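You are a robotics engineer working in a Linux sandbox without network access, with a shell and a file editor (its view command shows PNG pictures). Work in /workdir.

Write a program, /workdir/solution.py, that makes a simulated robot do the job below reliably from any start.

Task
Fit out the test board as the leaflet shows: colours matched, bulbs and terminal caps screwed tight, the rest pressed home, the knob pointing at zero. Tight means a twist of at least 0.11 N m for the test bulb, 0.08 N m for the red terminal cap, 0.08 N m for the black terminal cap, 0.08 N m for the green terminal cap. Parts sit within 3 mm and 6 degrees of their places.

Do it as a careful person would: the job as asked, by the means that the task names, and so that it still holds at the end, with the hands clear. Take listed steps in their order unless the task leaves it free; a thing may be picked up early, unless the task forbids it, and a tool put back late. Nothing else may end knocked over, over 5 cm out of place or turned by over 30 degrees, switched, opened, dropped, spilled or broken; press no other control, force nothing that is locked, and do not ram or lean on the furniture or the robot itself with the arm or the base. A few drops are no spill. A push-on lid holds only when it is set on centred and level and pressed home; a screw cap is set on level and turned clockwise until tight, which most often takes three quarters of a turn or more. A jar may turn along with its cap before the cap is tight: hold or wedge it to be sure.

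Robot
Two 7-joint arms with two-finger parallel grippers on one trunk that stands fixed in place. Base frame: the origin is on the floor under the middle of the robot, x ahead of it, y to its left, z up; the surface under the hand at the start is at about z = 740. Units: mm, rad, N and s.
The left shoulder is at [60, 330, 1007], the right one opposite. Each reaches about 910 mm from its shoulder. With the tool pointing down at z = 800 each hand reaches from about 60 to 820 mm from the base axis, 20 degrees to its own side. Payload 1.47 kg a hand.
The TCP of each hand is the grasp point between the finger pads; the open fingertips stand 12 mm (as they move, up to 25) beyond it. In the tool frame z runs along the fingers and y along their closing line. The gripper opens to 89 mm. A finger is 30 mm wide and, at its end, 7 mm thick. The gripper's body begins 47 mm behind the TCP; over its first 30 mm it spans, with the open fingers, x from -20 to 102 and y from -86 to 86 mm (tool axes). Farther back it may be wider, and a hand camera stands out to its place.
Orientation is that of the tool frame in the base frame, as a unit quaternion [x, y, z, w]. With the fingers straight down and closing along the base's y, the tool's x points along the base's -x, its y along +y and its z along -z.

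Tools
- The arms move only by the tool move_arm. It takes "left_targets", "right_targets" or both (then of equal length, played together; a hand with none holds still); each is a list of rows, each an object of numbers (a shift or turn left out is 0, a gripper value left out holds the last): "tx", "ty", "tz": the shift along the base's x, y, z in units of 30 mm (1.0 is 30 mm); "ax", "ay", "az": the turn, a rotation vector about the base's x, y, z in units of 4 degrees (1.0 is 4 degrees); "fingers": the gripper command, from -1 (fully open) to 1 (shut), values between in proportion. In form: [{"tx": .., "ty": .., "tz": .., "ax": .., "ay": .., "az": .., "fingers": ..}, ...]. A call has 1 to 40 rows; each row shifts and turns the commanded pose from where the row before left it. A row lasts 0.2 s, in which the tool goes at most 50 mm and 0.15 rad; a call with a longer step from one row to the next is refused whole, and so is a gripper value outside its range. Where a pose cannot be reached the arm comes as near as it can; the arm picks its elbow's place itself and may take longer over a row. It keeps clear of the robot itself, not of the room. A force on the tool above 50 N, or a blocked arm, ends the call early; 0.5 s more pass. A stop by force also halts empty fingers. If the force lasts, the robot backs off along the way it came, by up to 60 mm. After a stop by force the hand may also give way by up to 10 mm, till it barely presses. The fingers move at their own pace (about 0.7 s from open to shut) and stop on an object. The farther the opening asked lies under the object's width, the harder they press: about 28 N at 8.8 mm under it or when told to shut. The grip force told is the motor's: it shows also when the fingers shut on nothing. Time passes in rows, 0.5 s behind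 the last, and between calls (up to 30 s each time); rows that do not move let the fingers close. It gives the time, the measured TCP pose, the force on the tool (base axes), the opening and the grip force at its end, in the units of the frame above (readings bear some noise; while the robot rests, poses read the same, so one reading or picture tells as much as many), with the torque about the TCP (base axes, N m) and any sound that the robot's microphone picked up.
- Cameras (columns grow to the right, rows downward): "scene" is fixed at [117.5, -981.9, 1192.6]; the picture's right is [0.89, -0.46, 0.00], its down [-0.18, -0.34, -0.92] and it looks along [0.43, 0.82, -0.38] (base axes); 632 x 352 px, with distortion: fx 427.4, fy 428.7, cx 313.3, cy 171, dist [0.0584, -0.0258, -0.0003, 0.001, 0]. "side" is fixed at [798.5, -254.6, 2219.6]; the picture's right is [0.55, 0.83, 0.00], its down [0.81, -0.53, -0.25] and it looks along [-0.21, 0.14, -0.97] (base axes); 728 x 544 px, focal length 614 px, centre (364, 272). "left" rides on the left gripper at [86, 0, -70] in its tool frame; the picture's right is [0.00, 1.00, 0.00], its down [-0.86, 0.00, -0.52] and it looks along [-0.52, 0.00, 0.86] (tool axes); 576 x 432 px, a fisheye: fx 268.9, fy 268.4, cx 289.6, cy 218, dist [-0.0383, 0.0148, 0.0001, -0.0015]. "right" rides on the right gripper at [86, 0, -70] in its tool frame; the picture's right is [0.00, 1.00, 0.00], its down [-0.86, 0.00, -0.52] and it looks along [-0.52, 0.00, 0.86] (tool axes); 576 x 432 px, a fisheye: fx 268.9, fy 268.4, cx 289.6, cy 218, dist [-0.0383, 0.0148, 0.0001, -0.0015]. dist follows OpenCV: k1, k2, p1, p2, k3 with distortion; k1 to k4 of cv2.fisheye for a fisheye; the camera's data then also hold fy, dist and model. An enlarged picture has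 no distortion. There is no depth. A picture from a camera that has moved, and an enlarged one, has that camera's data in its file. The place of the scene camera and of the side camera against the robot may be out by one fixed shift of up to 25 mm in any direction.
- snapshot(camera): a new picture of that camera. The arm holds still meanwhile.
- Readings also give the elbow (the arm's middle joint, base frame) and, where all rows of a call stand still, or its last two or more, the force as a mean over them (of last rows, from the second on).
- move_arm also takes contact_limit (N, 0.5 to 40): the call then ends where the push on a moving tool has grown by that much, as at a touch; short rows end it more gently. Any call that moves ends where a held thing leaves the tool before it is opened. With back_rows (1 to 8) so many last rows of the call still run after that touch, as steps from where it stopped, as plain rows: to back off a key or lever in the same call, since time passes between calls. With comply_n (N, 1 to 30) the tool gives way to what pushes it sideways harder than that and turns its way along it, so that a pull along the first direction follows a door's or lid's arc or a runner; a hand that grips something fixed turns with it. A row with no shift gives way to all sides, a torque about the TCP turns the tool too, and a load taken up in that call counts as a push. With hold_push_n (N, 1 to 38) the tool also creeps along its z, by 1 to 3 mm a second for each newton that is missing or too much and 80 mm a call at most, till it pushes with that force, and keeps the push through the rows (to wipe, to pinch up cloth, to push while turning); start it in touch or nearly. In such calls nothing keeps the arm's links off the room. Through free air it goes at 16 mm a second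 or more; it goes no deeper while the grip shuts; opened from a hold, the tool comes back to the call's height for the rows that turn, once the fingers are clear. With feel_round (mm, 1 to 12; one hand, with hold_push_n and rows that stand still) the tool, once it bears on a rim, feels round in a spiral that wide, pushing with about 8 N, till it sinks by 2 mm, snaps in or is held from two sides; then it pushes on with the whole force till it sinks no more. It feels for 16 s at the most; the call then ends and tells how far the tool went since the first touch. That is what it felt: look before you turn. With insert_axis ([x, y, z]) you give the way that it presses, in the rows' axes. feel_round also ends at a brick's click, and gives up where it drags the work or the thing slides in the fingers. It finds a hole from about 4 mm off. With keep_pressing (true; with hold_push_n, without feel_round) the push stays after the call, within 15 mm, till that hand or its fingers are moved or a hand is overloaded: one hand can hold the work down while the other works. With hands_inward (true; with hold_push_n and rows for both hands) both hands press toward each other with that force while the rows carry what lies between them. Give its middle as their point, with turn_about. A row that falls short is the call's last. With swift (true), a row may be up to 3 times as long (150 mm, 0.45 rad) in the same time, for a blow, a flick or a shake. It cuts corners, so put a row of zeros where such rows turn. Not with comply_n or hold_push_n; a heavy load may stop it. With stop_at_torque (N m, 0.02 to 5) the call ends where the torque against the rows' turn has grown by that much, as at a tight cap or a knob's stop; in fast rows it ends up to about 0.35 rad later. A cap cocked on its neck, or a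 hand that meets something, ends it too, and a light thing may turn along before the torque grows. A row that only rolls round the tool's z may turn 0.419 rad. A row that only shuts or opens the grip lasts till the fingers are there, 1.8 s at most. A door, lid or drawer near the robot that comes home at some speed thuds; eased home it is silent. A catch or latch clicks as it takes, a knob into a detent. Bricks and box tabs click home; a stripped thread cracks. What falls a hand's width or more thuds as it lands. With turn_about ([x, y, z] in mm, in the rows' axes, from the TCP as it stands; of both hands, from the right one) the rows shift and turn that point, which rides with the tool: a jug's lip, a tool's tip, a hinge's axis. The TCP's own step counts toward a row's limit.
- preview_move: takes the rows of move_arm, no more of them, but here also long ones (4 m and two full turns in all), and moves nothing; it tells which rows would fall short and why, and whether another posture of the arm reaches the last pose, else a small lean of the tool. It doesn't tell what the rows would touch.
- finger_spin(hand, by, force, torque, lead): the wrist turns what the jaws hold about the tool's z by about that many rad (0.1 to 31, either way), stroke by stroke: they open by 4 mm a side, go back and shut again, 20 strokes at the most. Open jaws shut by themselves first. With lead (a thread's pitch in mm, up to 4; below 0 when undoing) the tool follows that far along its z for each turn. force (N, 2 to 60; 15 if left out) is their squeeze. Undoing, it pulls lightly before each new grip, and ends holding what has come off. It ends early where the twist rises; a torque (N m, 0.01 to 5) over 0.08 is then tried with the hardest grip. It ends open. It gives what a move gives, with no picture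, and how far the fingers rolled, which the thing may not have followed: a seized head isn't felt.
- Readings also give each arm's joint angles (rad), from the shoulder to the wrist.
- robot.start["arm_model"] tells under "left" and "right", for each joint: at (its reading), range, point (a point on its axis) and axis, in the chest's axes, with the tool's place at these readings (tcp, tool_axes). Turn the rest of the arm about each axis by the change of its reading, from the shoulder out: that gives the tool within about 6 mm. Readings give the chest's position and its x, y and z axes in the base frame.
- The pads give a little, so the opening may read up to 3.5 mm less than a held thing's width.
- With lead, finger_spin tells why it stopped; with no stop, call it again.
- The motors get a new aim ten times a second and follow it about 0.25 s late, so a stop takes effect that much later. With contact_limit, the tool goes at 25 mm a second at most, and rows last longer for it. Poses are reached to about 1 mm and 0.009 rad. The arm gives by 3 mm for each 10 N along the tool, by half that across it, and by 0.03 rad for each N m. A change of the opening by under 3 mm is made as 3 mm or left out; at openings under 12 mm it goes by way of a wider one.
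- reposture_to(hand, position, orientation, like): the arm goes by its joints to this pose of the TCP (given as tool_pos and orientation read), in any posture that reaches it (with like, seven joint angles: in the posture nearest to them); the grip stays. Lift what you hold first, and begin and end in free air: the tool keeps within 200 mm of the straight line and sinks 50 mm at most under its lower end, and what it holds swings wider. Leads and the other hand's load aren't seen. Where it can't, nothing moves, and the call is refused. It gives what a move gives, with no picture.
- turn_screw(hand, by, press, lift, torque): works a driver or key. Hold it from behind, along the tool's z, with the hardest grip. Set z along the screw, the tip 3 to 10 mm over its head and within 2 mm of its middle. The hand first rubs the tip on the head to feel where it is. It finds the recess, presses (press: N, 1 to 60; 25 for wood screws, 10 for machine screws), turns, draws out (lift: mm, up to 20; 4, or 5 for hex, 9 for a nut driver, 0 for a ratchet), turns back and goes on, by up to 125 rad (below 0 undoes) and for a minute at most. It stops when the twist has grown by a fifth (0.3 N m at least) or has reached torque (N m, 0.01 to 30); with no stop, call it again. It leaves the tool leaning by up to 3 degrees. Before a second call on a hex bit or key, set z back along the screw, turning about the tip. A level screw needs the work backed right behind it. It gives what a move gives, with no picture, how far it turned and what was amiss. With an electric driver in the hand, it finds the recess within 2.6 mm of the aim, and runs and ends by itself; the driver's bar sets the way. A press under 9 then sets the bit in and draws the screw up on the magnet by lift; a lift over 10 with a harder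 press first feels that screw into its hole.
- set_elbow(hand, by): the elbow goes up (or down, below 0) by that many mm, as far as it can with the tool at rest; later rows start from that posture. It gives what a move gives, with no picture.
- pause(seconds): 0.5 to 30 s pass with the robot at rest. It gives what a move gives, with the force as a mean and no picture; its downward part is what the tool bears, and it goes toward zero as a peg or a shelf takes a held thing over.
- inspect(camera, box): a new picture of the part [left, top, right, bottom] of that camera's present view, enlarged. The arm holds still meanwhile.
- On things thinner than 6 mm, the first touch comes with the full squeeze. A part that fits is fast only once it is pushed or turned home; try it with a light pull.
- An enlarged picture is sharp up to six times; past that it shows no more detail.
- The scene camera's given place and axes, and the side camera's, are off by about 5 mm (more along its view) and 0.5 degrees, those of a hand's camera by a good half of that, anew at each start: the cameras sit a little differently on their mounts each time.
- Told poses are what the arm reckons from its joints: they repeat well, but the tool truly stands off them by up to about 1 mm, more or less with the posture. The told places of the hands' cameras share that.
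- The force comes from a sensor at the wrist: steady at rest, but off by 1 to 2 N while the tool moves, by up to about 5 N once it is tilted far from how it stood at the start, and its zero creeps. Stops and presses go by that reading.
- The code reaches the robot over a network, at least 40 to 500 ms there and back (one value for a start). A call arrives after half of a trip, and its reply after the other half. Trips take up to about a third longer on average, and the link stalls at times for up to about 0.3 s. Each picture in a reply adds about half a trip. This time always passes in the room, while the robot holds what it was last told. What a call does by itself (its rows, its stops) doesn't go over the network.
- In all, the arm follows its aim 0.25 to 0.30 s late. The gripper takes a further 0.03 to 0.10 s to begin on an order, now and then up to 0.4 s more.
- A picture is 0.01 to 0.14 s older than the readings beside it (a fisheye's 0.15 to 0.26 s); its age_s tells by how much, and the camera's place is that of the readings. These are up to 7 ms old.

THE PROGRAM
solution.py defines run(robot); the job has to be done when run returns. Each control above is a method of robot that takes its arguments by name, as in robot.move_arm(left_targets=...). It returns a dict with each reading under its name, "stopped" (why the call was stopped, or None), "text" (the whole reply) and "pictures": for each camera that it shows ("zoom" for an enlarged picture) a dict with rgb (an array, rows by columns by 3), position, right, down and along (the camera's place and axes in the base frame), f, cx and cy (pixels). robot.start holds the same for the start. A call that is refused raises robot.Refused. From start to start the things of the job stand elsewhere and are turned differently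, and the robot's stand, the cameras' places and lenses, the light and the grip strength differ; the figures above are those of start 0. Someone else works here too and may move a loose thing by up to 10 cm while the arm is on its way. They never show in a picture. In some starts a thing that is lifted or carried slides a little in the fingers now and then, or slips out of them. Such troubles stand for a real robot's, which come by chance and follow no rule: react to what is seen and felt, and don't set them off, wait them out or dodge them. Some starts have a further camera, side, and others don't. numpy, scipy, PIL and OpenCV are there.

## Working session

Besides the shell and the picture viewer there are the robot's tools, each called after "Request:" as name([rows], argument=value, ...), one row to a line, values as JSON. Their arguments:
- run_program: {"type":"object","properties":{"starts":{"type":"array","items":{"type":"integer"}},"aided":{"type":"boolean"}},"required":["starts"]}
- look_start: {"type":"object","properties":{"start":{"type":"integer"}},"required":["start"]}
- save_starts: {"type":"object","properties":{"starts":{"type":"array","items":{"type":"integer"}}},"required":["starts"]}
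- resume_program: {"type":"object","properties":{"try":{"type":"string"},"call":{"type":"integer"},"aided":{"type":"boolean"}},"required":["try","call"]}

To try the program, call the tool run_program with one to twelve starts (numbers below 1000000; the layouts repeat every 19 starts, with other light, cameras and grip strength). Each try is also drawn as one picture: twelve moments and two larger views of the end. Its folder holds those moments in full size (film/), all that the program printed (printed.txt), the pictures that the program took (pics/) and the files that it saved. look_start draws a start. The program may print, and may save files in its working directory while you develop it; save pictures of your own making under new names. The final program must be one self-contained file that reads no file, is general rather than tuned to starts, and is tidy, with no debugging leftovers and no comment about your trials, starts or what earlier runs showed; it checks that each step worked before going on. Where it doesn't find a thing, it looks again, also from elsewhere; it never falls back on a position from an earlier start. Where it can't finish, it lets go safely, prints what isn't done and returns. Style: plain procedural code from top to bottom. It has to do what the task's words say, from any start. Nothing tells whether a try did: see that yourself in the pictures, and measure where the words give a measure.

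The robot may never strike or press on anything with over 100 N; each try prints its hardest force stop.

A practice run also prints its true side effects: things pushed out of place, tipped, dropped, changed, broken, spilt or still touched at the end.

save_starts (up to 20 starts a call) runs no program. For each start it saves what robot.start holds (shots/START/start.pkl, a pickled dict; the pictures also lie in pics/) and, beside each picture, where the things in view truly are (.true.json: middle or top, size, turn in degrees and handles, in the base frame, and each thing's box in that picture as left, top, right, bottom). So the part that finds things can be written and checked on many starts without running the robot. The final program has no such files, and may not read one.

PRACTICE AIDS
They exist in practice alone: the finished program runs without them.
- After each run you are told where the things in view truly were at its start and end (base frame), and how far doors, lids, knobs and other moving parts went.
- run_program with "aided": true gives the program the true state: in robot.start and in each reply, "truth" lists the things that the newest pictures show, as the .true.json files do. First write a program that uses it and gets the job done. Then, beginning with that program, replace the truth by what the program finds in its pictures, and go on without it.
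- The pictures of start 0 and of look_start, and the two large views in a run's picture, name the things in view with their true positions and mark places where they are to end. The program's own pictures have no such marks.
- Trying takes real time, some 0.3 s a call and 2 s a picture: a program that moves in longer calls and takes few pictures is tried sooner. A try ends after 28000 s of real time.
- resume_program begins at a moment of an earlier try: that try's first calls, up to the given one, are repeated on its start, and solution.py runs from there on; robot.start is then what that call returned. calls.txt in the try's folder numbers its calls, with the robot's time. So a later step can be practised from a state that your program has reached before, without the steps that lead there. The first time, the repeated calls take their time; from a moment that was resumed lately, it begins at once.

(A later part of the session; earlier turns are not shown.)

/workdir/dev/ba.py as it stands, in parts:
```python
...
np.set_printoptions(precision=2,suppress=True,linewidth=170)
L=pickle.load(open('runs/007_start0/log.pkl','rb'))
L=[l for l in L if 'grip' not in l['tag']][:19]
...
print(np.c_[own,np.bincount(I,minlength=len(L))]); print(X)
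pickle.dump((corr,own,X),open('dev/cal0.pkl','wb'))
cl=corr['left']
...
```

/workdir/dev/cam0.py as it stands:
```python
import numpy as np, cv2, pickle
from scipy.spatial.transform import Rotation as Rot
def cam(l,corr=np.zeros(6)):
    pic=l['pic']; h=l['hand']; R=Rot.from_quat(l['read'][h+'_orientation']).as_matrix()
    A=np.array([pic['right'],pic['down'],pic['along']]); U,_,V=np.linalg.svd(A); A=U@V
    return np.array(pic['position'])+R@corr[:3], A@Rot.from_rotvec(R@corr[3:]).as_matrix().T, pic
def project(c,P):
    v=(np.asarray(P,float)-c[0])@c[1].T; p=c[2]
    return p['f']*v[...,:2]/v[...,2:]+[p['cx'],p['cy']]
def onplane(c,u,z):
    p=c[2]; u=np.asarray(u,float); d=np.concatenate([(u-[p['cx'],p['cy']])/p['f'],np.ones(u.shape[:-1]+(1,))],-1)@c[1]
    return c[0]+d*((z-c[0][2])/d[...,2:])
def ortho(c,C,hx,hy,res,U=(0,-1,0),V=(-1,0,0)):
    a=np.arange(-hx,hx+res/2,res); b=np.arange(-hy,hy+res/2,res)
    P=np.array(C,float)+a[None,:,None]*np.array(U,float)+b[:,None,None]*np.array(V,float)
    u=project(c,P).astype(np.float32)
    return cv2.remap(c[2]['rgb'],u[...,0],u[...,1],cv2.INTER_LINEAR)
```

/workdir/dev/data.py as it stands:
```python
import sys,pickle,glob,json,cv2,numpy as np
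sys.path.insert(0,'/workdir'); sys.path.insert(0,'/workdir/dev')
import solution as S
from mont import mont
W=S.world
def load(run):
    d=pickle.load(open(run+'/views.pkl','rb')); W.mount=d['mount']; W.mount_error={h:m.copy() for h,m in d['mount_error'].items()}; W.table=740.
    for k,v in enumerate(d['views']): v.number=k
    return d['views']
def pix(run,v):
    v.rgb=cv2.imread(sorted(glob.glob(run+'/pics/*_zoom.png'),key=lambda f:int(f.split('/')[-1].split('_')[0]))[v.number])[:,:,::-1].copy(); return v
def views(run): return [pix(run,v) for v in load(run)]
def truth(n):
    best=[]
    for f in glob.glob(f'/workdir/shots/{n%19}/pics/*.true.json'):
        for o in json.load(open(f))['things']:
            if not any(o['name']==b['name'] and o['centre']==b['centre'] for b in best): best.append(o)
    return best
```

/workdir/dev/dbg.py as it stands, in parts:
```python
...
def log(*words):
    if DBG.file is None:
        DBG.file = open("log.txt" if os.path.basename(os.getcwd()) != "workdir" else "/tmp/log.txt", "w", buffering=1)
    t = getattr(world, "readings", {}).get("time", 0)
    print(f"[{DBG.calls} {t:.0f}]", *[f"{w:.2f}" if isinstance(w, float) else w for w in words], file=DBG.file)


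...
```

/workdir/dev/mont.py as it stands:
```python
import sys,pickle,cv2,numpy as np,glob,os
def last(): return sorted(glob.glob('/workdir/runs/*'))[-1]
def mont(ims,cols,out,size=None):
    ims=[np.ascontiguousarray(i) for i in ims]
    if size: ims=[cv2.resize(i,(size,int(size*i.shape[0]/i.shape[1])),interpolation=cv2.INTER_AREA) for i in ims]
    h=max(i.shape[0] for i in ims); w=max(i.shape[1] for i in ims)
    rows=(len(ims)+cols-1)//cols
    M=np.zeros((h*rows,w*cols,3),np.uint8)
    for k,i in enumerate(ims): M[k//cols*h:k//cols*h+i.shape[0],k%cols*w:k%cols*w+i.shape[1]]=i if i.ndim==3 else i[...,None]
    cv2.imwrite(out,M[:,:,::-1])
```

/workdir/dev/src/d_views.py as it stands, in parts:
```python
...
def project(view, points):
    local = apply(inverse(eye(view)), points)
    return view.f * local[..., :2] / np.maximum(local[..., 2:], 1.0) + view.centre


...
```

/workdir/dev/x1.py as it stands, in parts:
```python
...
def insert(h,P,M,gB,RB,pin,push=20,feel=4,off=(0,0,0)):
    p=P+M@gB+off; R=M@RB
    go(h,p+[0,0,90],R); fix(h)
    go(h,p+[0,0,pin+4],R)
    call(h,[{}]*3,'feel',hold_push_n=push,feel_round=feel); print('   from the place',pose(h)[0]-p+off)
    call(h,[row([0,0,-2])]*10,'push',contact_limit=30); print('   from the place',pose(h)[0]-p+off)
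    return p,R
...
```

View /workdir/pics/a.png

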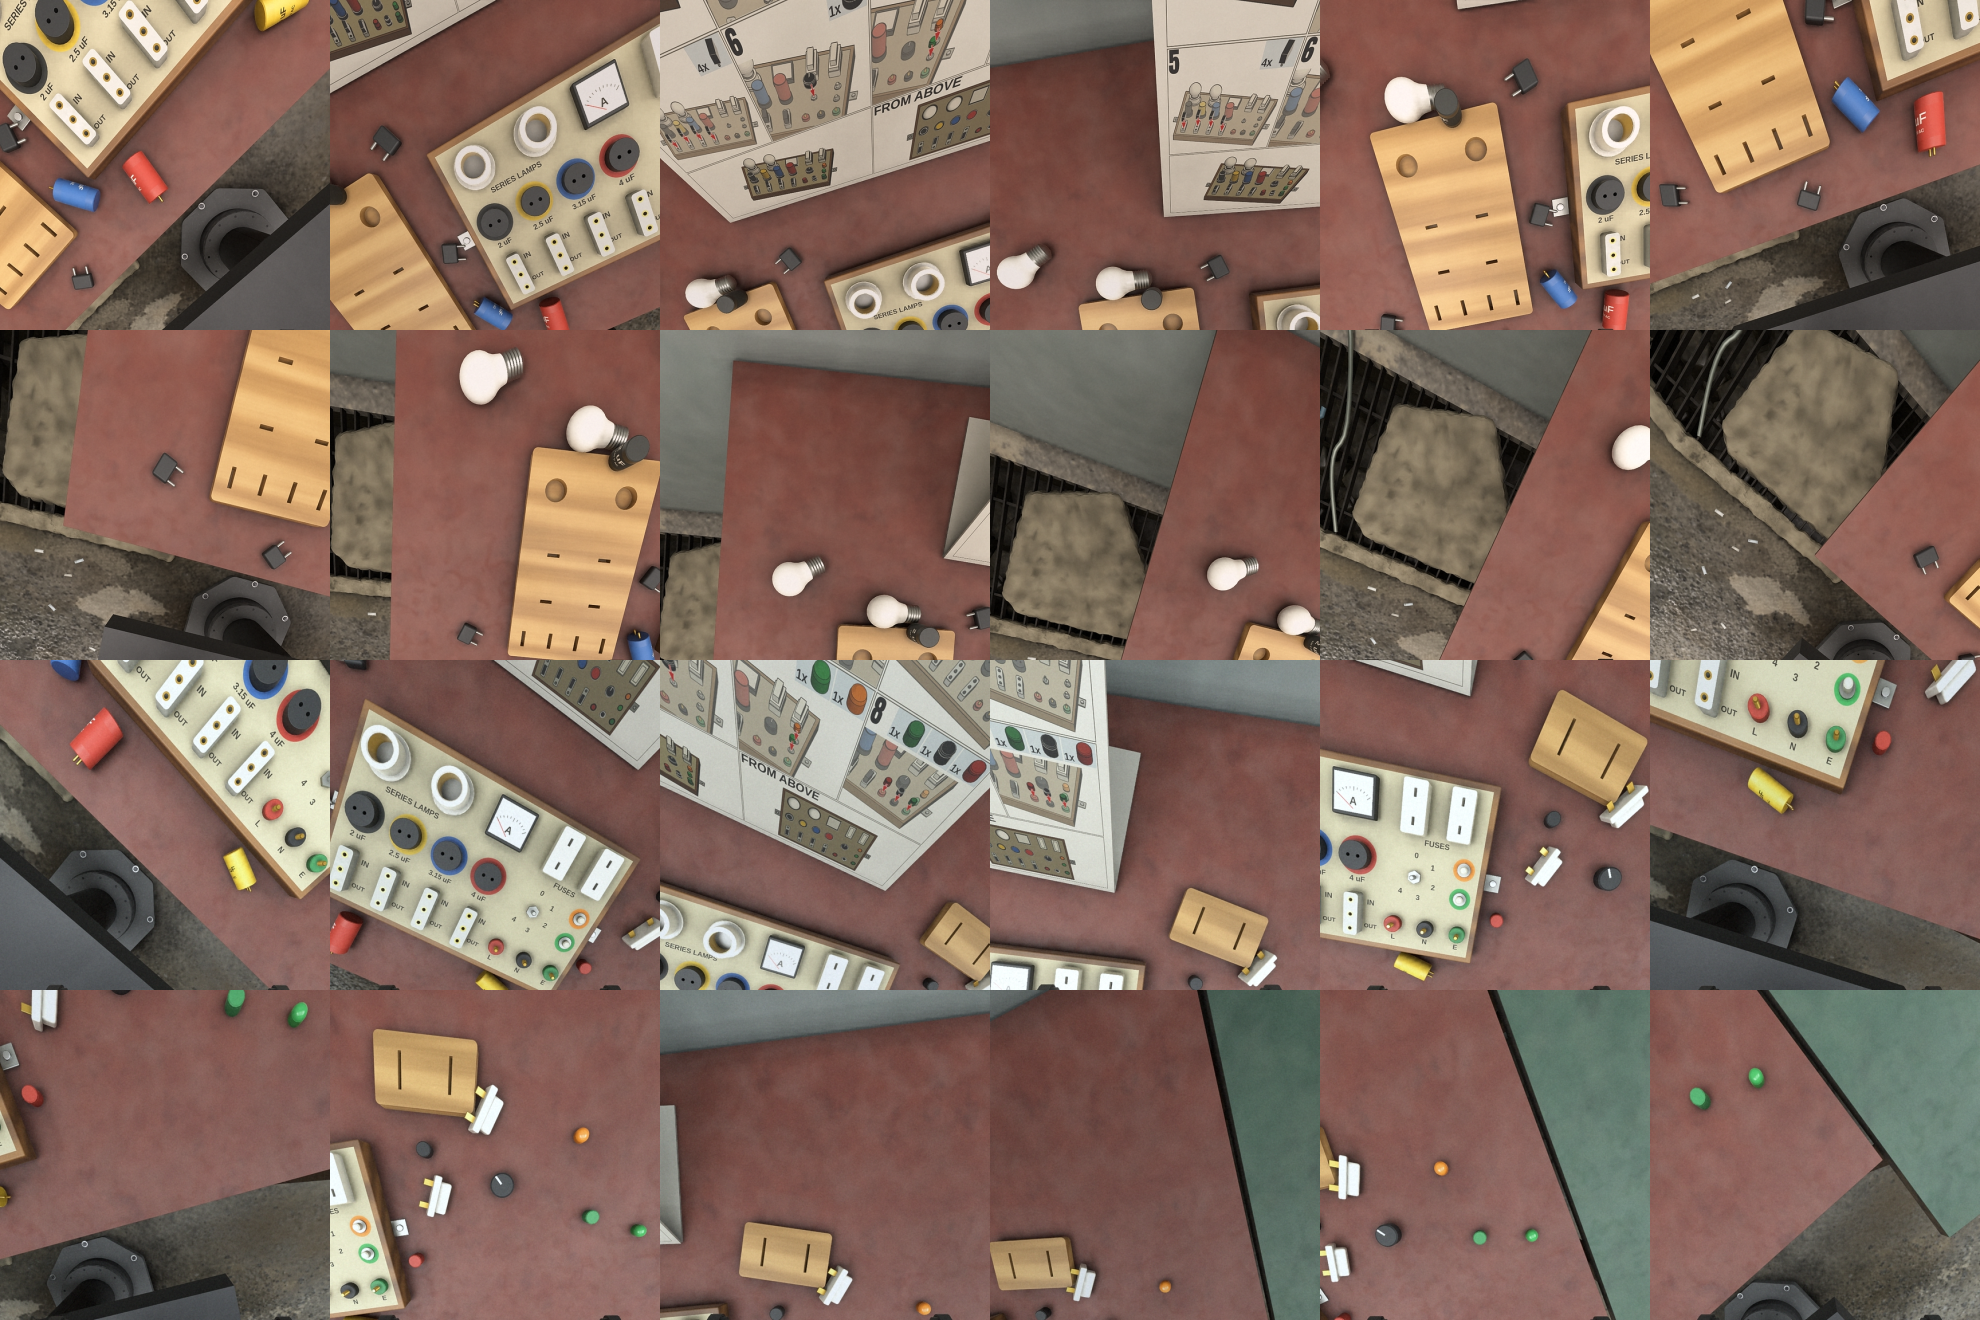

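```bash
cd /workdir && cat > /tmp/c1.py <<'E'
import sys; sys.path.insert(0,'/workdir/dev')
from data import *
import collections
np.set_printoptions(precision=2,suppress=True,linewidth=170)
def ortho(v,x0,x1,y0,y1,z,res):
    P=np.stack(np.meshgrid(np.arange(x0,x1,res),np.arange(y0,y1,res),[z],indexing='ij'),-1)[:,:,0]
    u=S.project(v,P).astype(np.float32); im=cv2.remap(v.rgb,u[...,0],u[...,1],cv2.INTER_LINEAR).astype(np.float32)
    im[~((u>2)&(u<565)).all(-1)]=np.nan; return im
ims=[]
for n in (3,4,14):
    V=views(f'runs/011_start{n}')
    M=np.nanmedian([ortho(v,150,1100,-800,800,740,2.) for v in V],0); ims.append(np.nan_to_num(M)[::-1,::-1].astype(np.uint8))
    st=collections.defaultdict(list)
    for v in V:
        L=np.log(v.rgb+4.); F=np.stack([L[...,0]-L[...,1],L[...,1]-L[...,2],L.mean(-1)],-1)
        t=F[(F[...,0]>.2)&(F[...,0]<.7)&(F[...,1]<.2)]
        if len(t)>20000: st[v.hand,'table'].append(t[::50])
        for o in truth(n):
            u=S.project(v,np.array(o['centre'])).round().astype(int)
            if (u>20).all() and (u<556).all(): st[v.hand,o['name']].append(F[u[1]-5:u[1]+6,u[0]-5:u[0]+6].reshape(-1,3))
    print(n)
    for k in sorted(st,key=lambda k:k[::-1]):
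        a=np.vstack(st[k]); print('  ',k,np.percentile(a,[5,50,95],axis=0).T.ravel())
mont(ims,2,'pics/a.png')
E
python3 /tmp/c1.py 2>/dev/null
```

```text
3
   ('left', 'black capacitor') [-0.03 -0.01  0.    0.04  0.06  0.08  4.16  4.45  4.7 ]
   ('left', 'blue capacitor') [-0.41 -0.32 -0.07 -0.38 -0.34 -0.03  4.9   5.03  5.51]
   ('right', 'fuse carrier') [-0.01  0.    0.04 -0.    0.03  0.07  5.21  5.48  5.56]
   ('right', 'green lens') [-0.85 -0.72 -0.32  0.24  0.55  0.65  4.38  4.88  5.35]
   ('right', 'orange lens') [0.06 0.3  0.52 0.25 0.61 1.04 4.7  5.14 5.43]
   ('left', 'red capacitor') [0.71 0.78 0.92 0.12 0.14 0.19 4.76 4.93 5.  ]
   ('right', 'red terminal cap') [0.67 0.7  1.02 0.08 0.1  0.21 4.04 5.   5.04]
   ('right', 'regulator knob') [-0.03 -0.02 -0.01 -0.02 -0.01  0.    4.5   4.57  5.18]
   ('left', 'shorting link') [-0.03 -0.01  0.01  0.    0.02  0.03  4.25  4.55  4.7 ]
   ('right', 'shorting link') [-0.03 -0.02  0.12 -0.02 -0.01  0.04  3.89  4.56  4.74]
   ('left', 'table') [0.3  0.37 0.44 0.08 0.11 0.14 4.36 4.67 4.85]
   ('right', 'table') [0.29 0.35 0.43 0.05 0.08 0.11 4.4  4.72 4.88]
   ('left', 'test bulb') [-0.    0.    0.01  0.    0.02  0.05  5.5   5.55  5.56]
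   ('left', 'yellow capacitor') [0.   0.03 0.11 0.59 0.66 0.85 5.17 5.31 5.36]
   ('right', 'yellow capacitor') [0.   0.04 0.12 0.47 0.62 0.87 5.14 5.3  5.4 ]
4
   ('left', 'black capacitor') [-0.04  0.    0.03  0.    0.04  0.08  3.9   4.39  4.57]
   ('left', 'blue capacitor') [-0.41 -0.35 -0.26 -0.43 -0.39 -0.33  4.68  4.86  5.01]
   ('right', 'fuse carrier') [0.02 0.05 0.13 0.03 0.07 0.09 4.43 5.17 5.47]
   ('right', 'green lens') [-0.81 -0.61  0.23  0.14  0.55  0.67  3.94  4.46  4.96]
   ('left', 'orange lens') [0.28 0.43 0.52 0.36 0.69 1.01 4.62 4.96 5.23]
   ('right', 'orange lens') [0.31 0.47 0.56 0.26 0.78 1.1  4.44 4.8  5.16]
   ('left', 'red capacitor') [0.77 0.82 0.94 0.1  0.13 0.17 4.67 4.8  4.92]
   ('left', 'red terminal cap') [0.6  0.85 1.03 0.1  0.15 0.24 4.12 4.63 4.87]
   ('right', 'red terminal cap') [0.63 0.77 0.93 0.07 0.1  0.17 4.14 4.69 4.85]
   ('right', 'regulator knob') [-0.01  0.    0.02 -0.03 -0.01  0.    4.29  4.4   4.55]
   ('left', 'shorting link') [-0.03  0.01  0.26 -0.02  0.01  0.08  3.68  4.35  4.6 ]
   ('left', 'table') [0.3  0.38 0.46 0.05 0.09 0.14 4.15 4.49 4.76]
   ('right', 'table') [0.32 0.39 0.46 0.05 0.08 0.12 4.2  4.52 4.69]
   ('left', 'test bulb') [0.   0.02 0.03 0.01 0.03 0.06 5.15 5.5  5.55]
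   ('left', 'yellow capacitor') [0.1  0.15 0.19 0.71 0.89 1.04 4.81 5.08 5.21]
14
   ('left', 'black capacitor') [0.02 0.04 0.15 0.04 0.07 0.15 3.65 4.47 4.64]
   ('left', 'blue capacitor') [-0.38 -0.32 -0.29 -0.39 -0.37 -0.34  4.8   4.98  5.03]
   ('right', 'fuse carrier') [-0.04  0.01  0.14 -0.02  0.06  0.12  4.46  5.12  5.54]
   ('right', 'green lens') [-0.86 -0.8  -0.48  0.33  0.56  0.62  4.47  4.82  5.16]
   ('right', 'orange lens') [0.19 0.38 0.5  0.33 0.74 1.02 4.58 4.95 5.25]
   ('left', 'red capacitor') [0.78 0.82 0.95 0.12 0.15 0.18 4.63 4.85 4.92]
   ('right', 'red capacitor') [0.66 0.69 0.74 0.07 0.09 0.11 4.94 4.98 5.01]
   ('right', 'red terminal cap') [0.59 0.71 0.82 0.05 0.09 0.16 4.27 4.76 4.96]
   ('right', 'regulator knob') [-0.07 -0.04 -0.02 -0.05 -0.02  0.    4.44  4.55  5.54]
   ('left', 'shorting link') [0.01 0.04 0.13 0.01 0.02 0.06 3.75 4.47 4.58]
   ('left', 'table') [0.34 0.41 0.49 0.08 0.11 0.15 4.21 4.57 4.76]
   ('right', 'table') [0.26 0.33 0.42 0.03 0.07 0.11 4.32 4.63 4.81]
   ('left', 'test bulb') [0.03 0.04 0.05 0.01 0.03 0.05 5.4  5.49 5.51]
   ('right', 'yellow capacitor') [-0.02  0.    0.11  0.51  0.58  0.91  5.06  5.26  5.35]
```

View /workdir/pics/a.png

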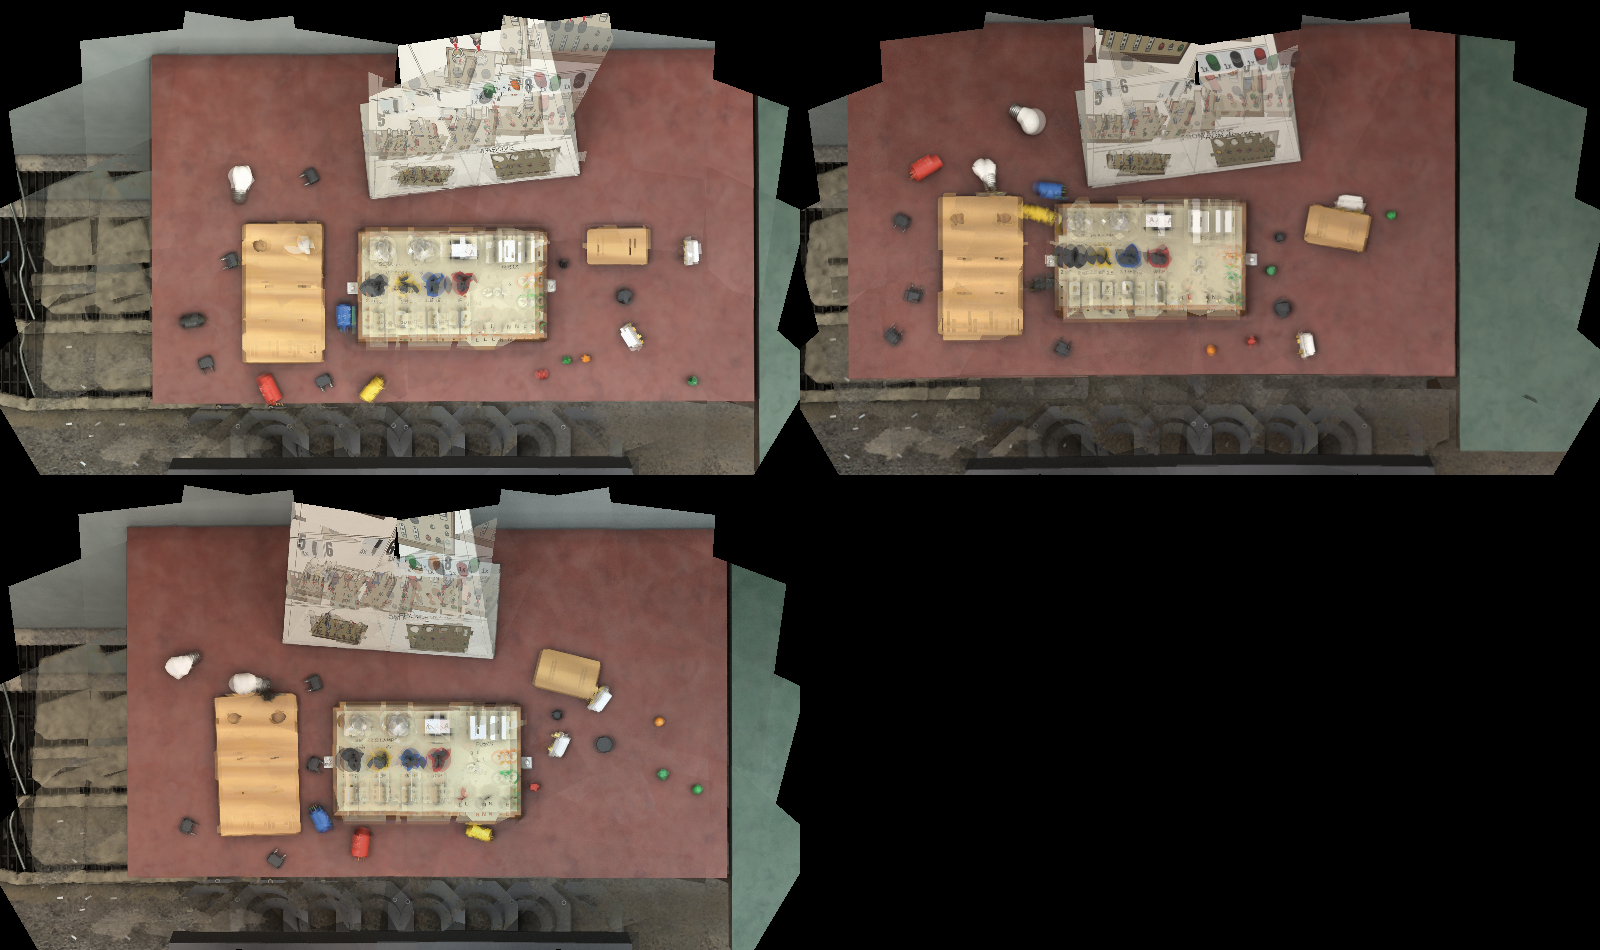

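```bash
cd /workdir && cat > /tmp/c2.py <<'E'
import sys; sys.path.insert(0,'/workdir/dev')
from data import *
import cam0
np.set_printoptions(precision=2,suppress=True,linewidth=170)
corr,own,X=pickle.load(open('dev/cal0.pkl','rb'))
print((X-[525,-54,0]).T, corr)
def ortho(v,x0,x1,y0,y1,z,res):
    P=np.stack(np.meshgrid(np.arange(x0,x1,res),np.arange(y0,y1,res),[z],indexing='ij'),-1)[:,:,0]
    u=S.project(v,P).astype(np.float32); im=cv2.remap(v.rgb,u[...,0],u[...,1],cv2.INTER_LINEAR).astype(np.float32)
    im[~((u>2)&(u<565)).all(-1)]=np.nan; return im
V=views('runs/011_start14')
for name,b in dict(big=(400,620,220,340),small=(690,730,-370,-290),board=(520,535,-200,100)).items():
    out=[]
    for z in range(750,780,2):
        A=np.array([np.log(ortho(v,*b,z,1.).mean(-1)+4) for v in V]); A=np.array([a-cv2.GaussianBlur(np.nan_to_num(a,nan=np.nanmean(a)),(0,0),5) for a in A])
        out.append(np.nanmean(np.nanvar(A,0))*1e3)
    print(name,750+2*np.argmin(out),np.array(out))
V=views('runs/011_start3')
for v in V:
    o=ortho(v,420,560,200,280,760,2.); L=np.log(o+4)
    if np.isfinite(o).mean()>.5: print('wood',np.nanpercentile(L[...,0]-L[...,1],[2,50,98]),np.nanpercentile(L[...,1]-L[...,2],[2,50,98]))
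    o=ortho(v,540,560,-250,-100,772,1.); L=np.log(o+4)
    if np.isfinite(o).mean()>.5: print('cream',np.nanpercentile(L[...,0]-L[...,1],[20,50,80]),np.nanpercentile(L[...,1]-L[...,2],[20,50,80]))
L=[l for l in pickle.load(open('runs/007_start0/log.pkl','rb')) if 'grip' not in l['tag']]
ims=[]
for z in (772,787):
    im=cam0.ortho(cam0.cam(L[0],corr['left']),[525,-54,z],220,130,.4).copy()
    for k in range(-220,221,20): cv2.line(im,(int((220-k)/.4),0),(int((220-k)/.4),650),(0,160,255),1); cv2.putText(im,str(k),(int((220-k)/.4)-12,12),0,.4,(255,255,0))
    for k in range(-120,121,20): cv2.line(im,(0,int((130-k)/.4)),(1100,int((130-k)/.4)),(0,160,255),1); cv2.putText(im,str(k),(0,int((130-k)/.4)),0,.4,(255,255,0))
    ims.append(im)
mont(ims,1,'pics/a.png')
E
python3 /tmp/c2.py 2>/dev/null
```

```text
[[ -49.09  -68.11  -87.11  -49.11  -68.11  -87.13  -49.14  -68.15  -87.15  -49.16  -68.17  -87.17    5.85    5.84    5.86    5.91    5.8     5.8     5.86    5.82
    86.75   56.82   86.76   56.76]
 [ 147.53  147.53  147.52   91.54   91.55   91.56   35.55   35.55   35.56  -20.45  -20.45  -20.42  153.5   141.49   97.51   85.53   41.5    29.5   -14.45  -26.42
   -90.49  -90.56 -145.41 -145.39]
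 [ 788.55  788.57  788.59  788.48  788.5   788.49  788.45  788.47  788.46  788.36  788.38  788.37  786.25  786.21  786.2   786.17  786.1   786.09  786.1   786.09
   790.01  789.7   789.94  789.89]] {'left': array([-0.52, -0.33,  1.19, -0.  ,  0.  , -0.  ]), 'right': array([-0.11, -0.47, -0.71, -0.  , -0.  ,  0.  ])}
big 756 [12.81 11.59  9.63  8.27  8.52 10.93 13.27 15.3  16.19 16.61 16.33 16.12 15.87 15.61 15.48]
small 754 [27.03 14.84  7.82 20.43 31.99 36.68 38.16 36.9  35.34 33.9  33.1  32.27 31.58 30.58 30.32]
board 778 [51.15 51.57 53.51 55.24 56.82 56.85 55.9  53.8  50.82 49.92 51.55 51.21 48.16 45.4  44.83]
wood [0.15 0.2  0.23] [0.3  0.33 0.37]
wood [0.16 0.2  0.22] [0.29 0.33 0.36]
wood [0.16 0.22 0.29] [0.37 0.4  0.54]
wood [0.07 0.19 0.22] [0.29 0.32 0.35]
cream [0.03 0.03 0.04] [0.14 0.16 0.16]
cream [0.02 0.03 0.03] [0.14 0.15 0.16]
```

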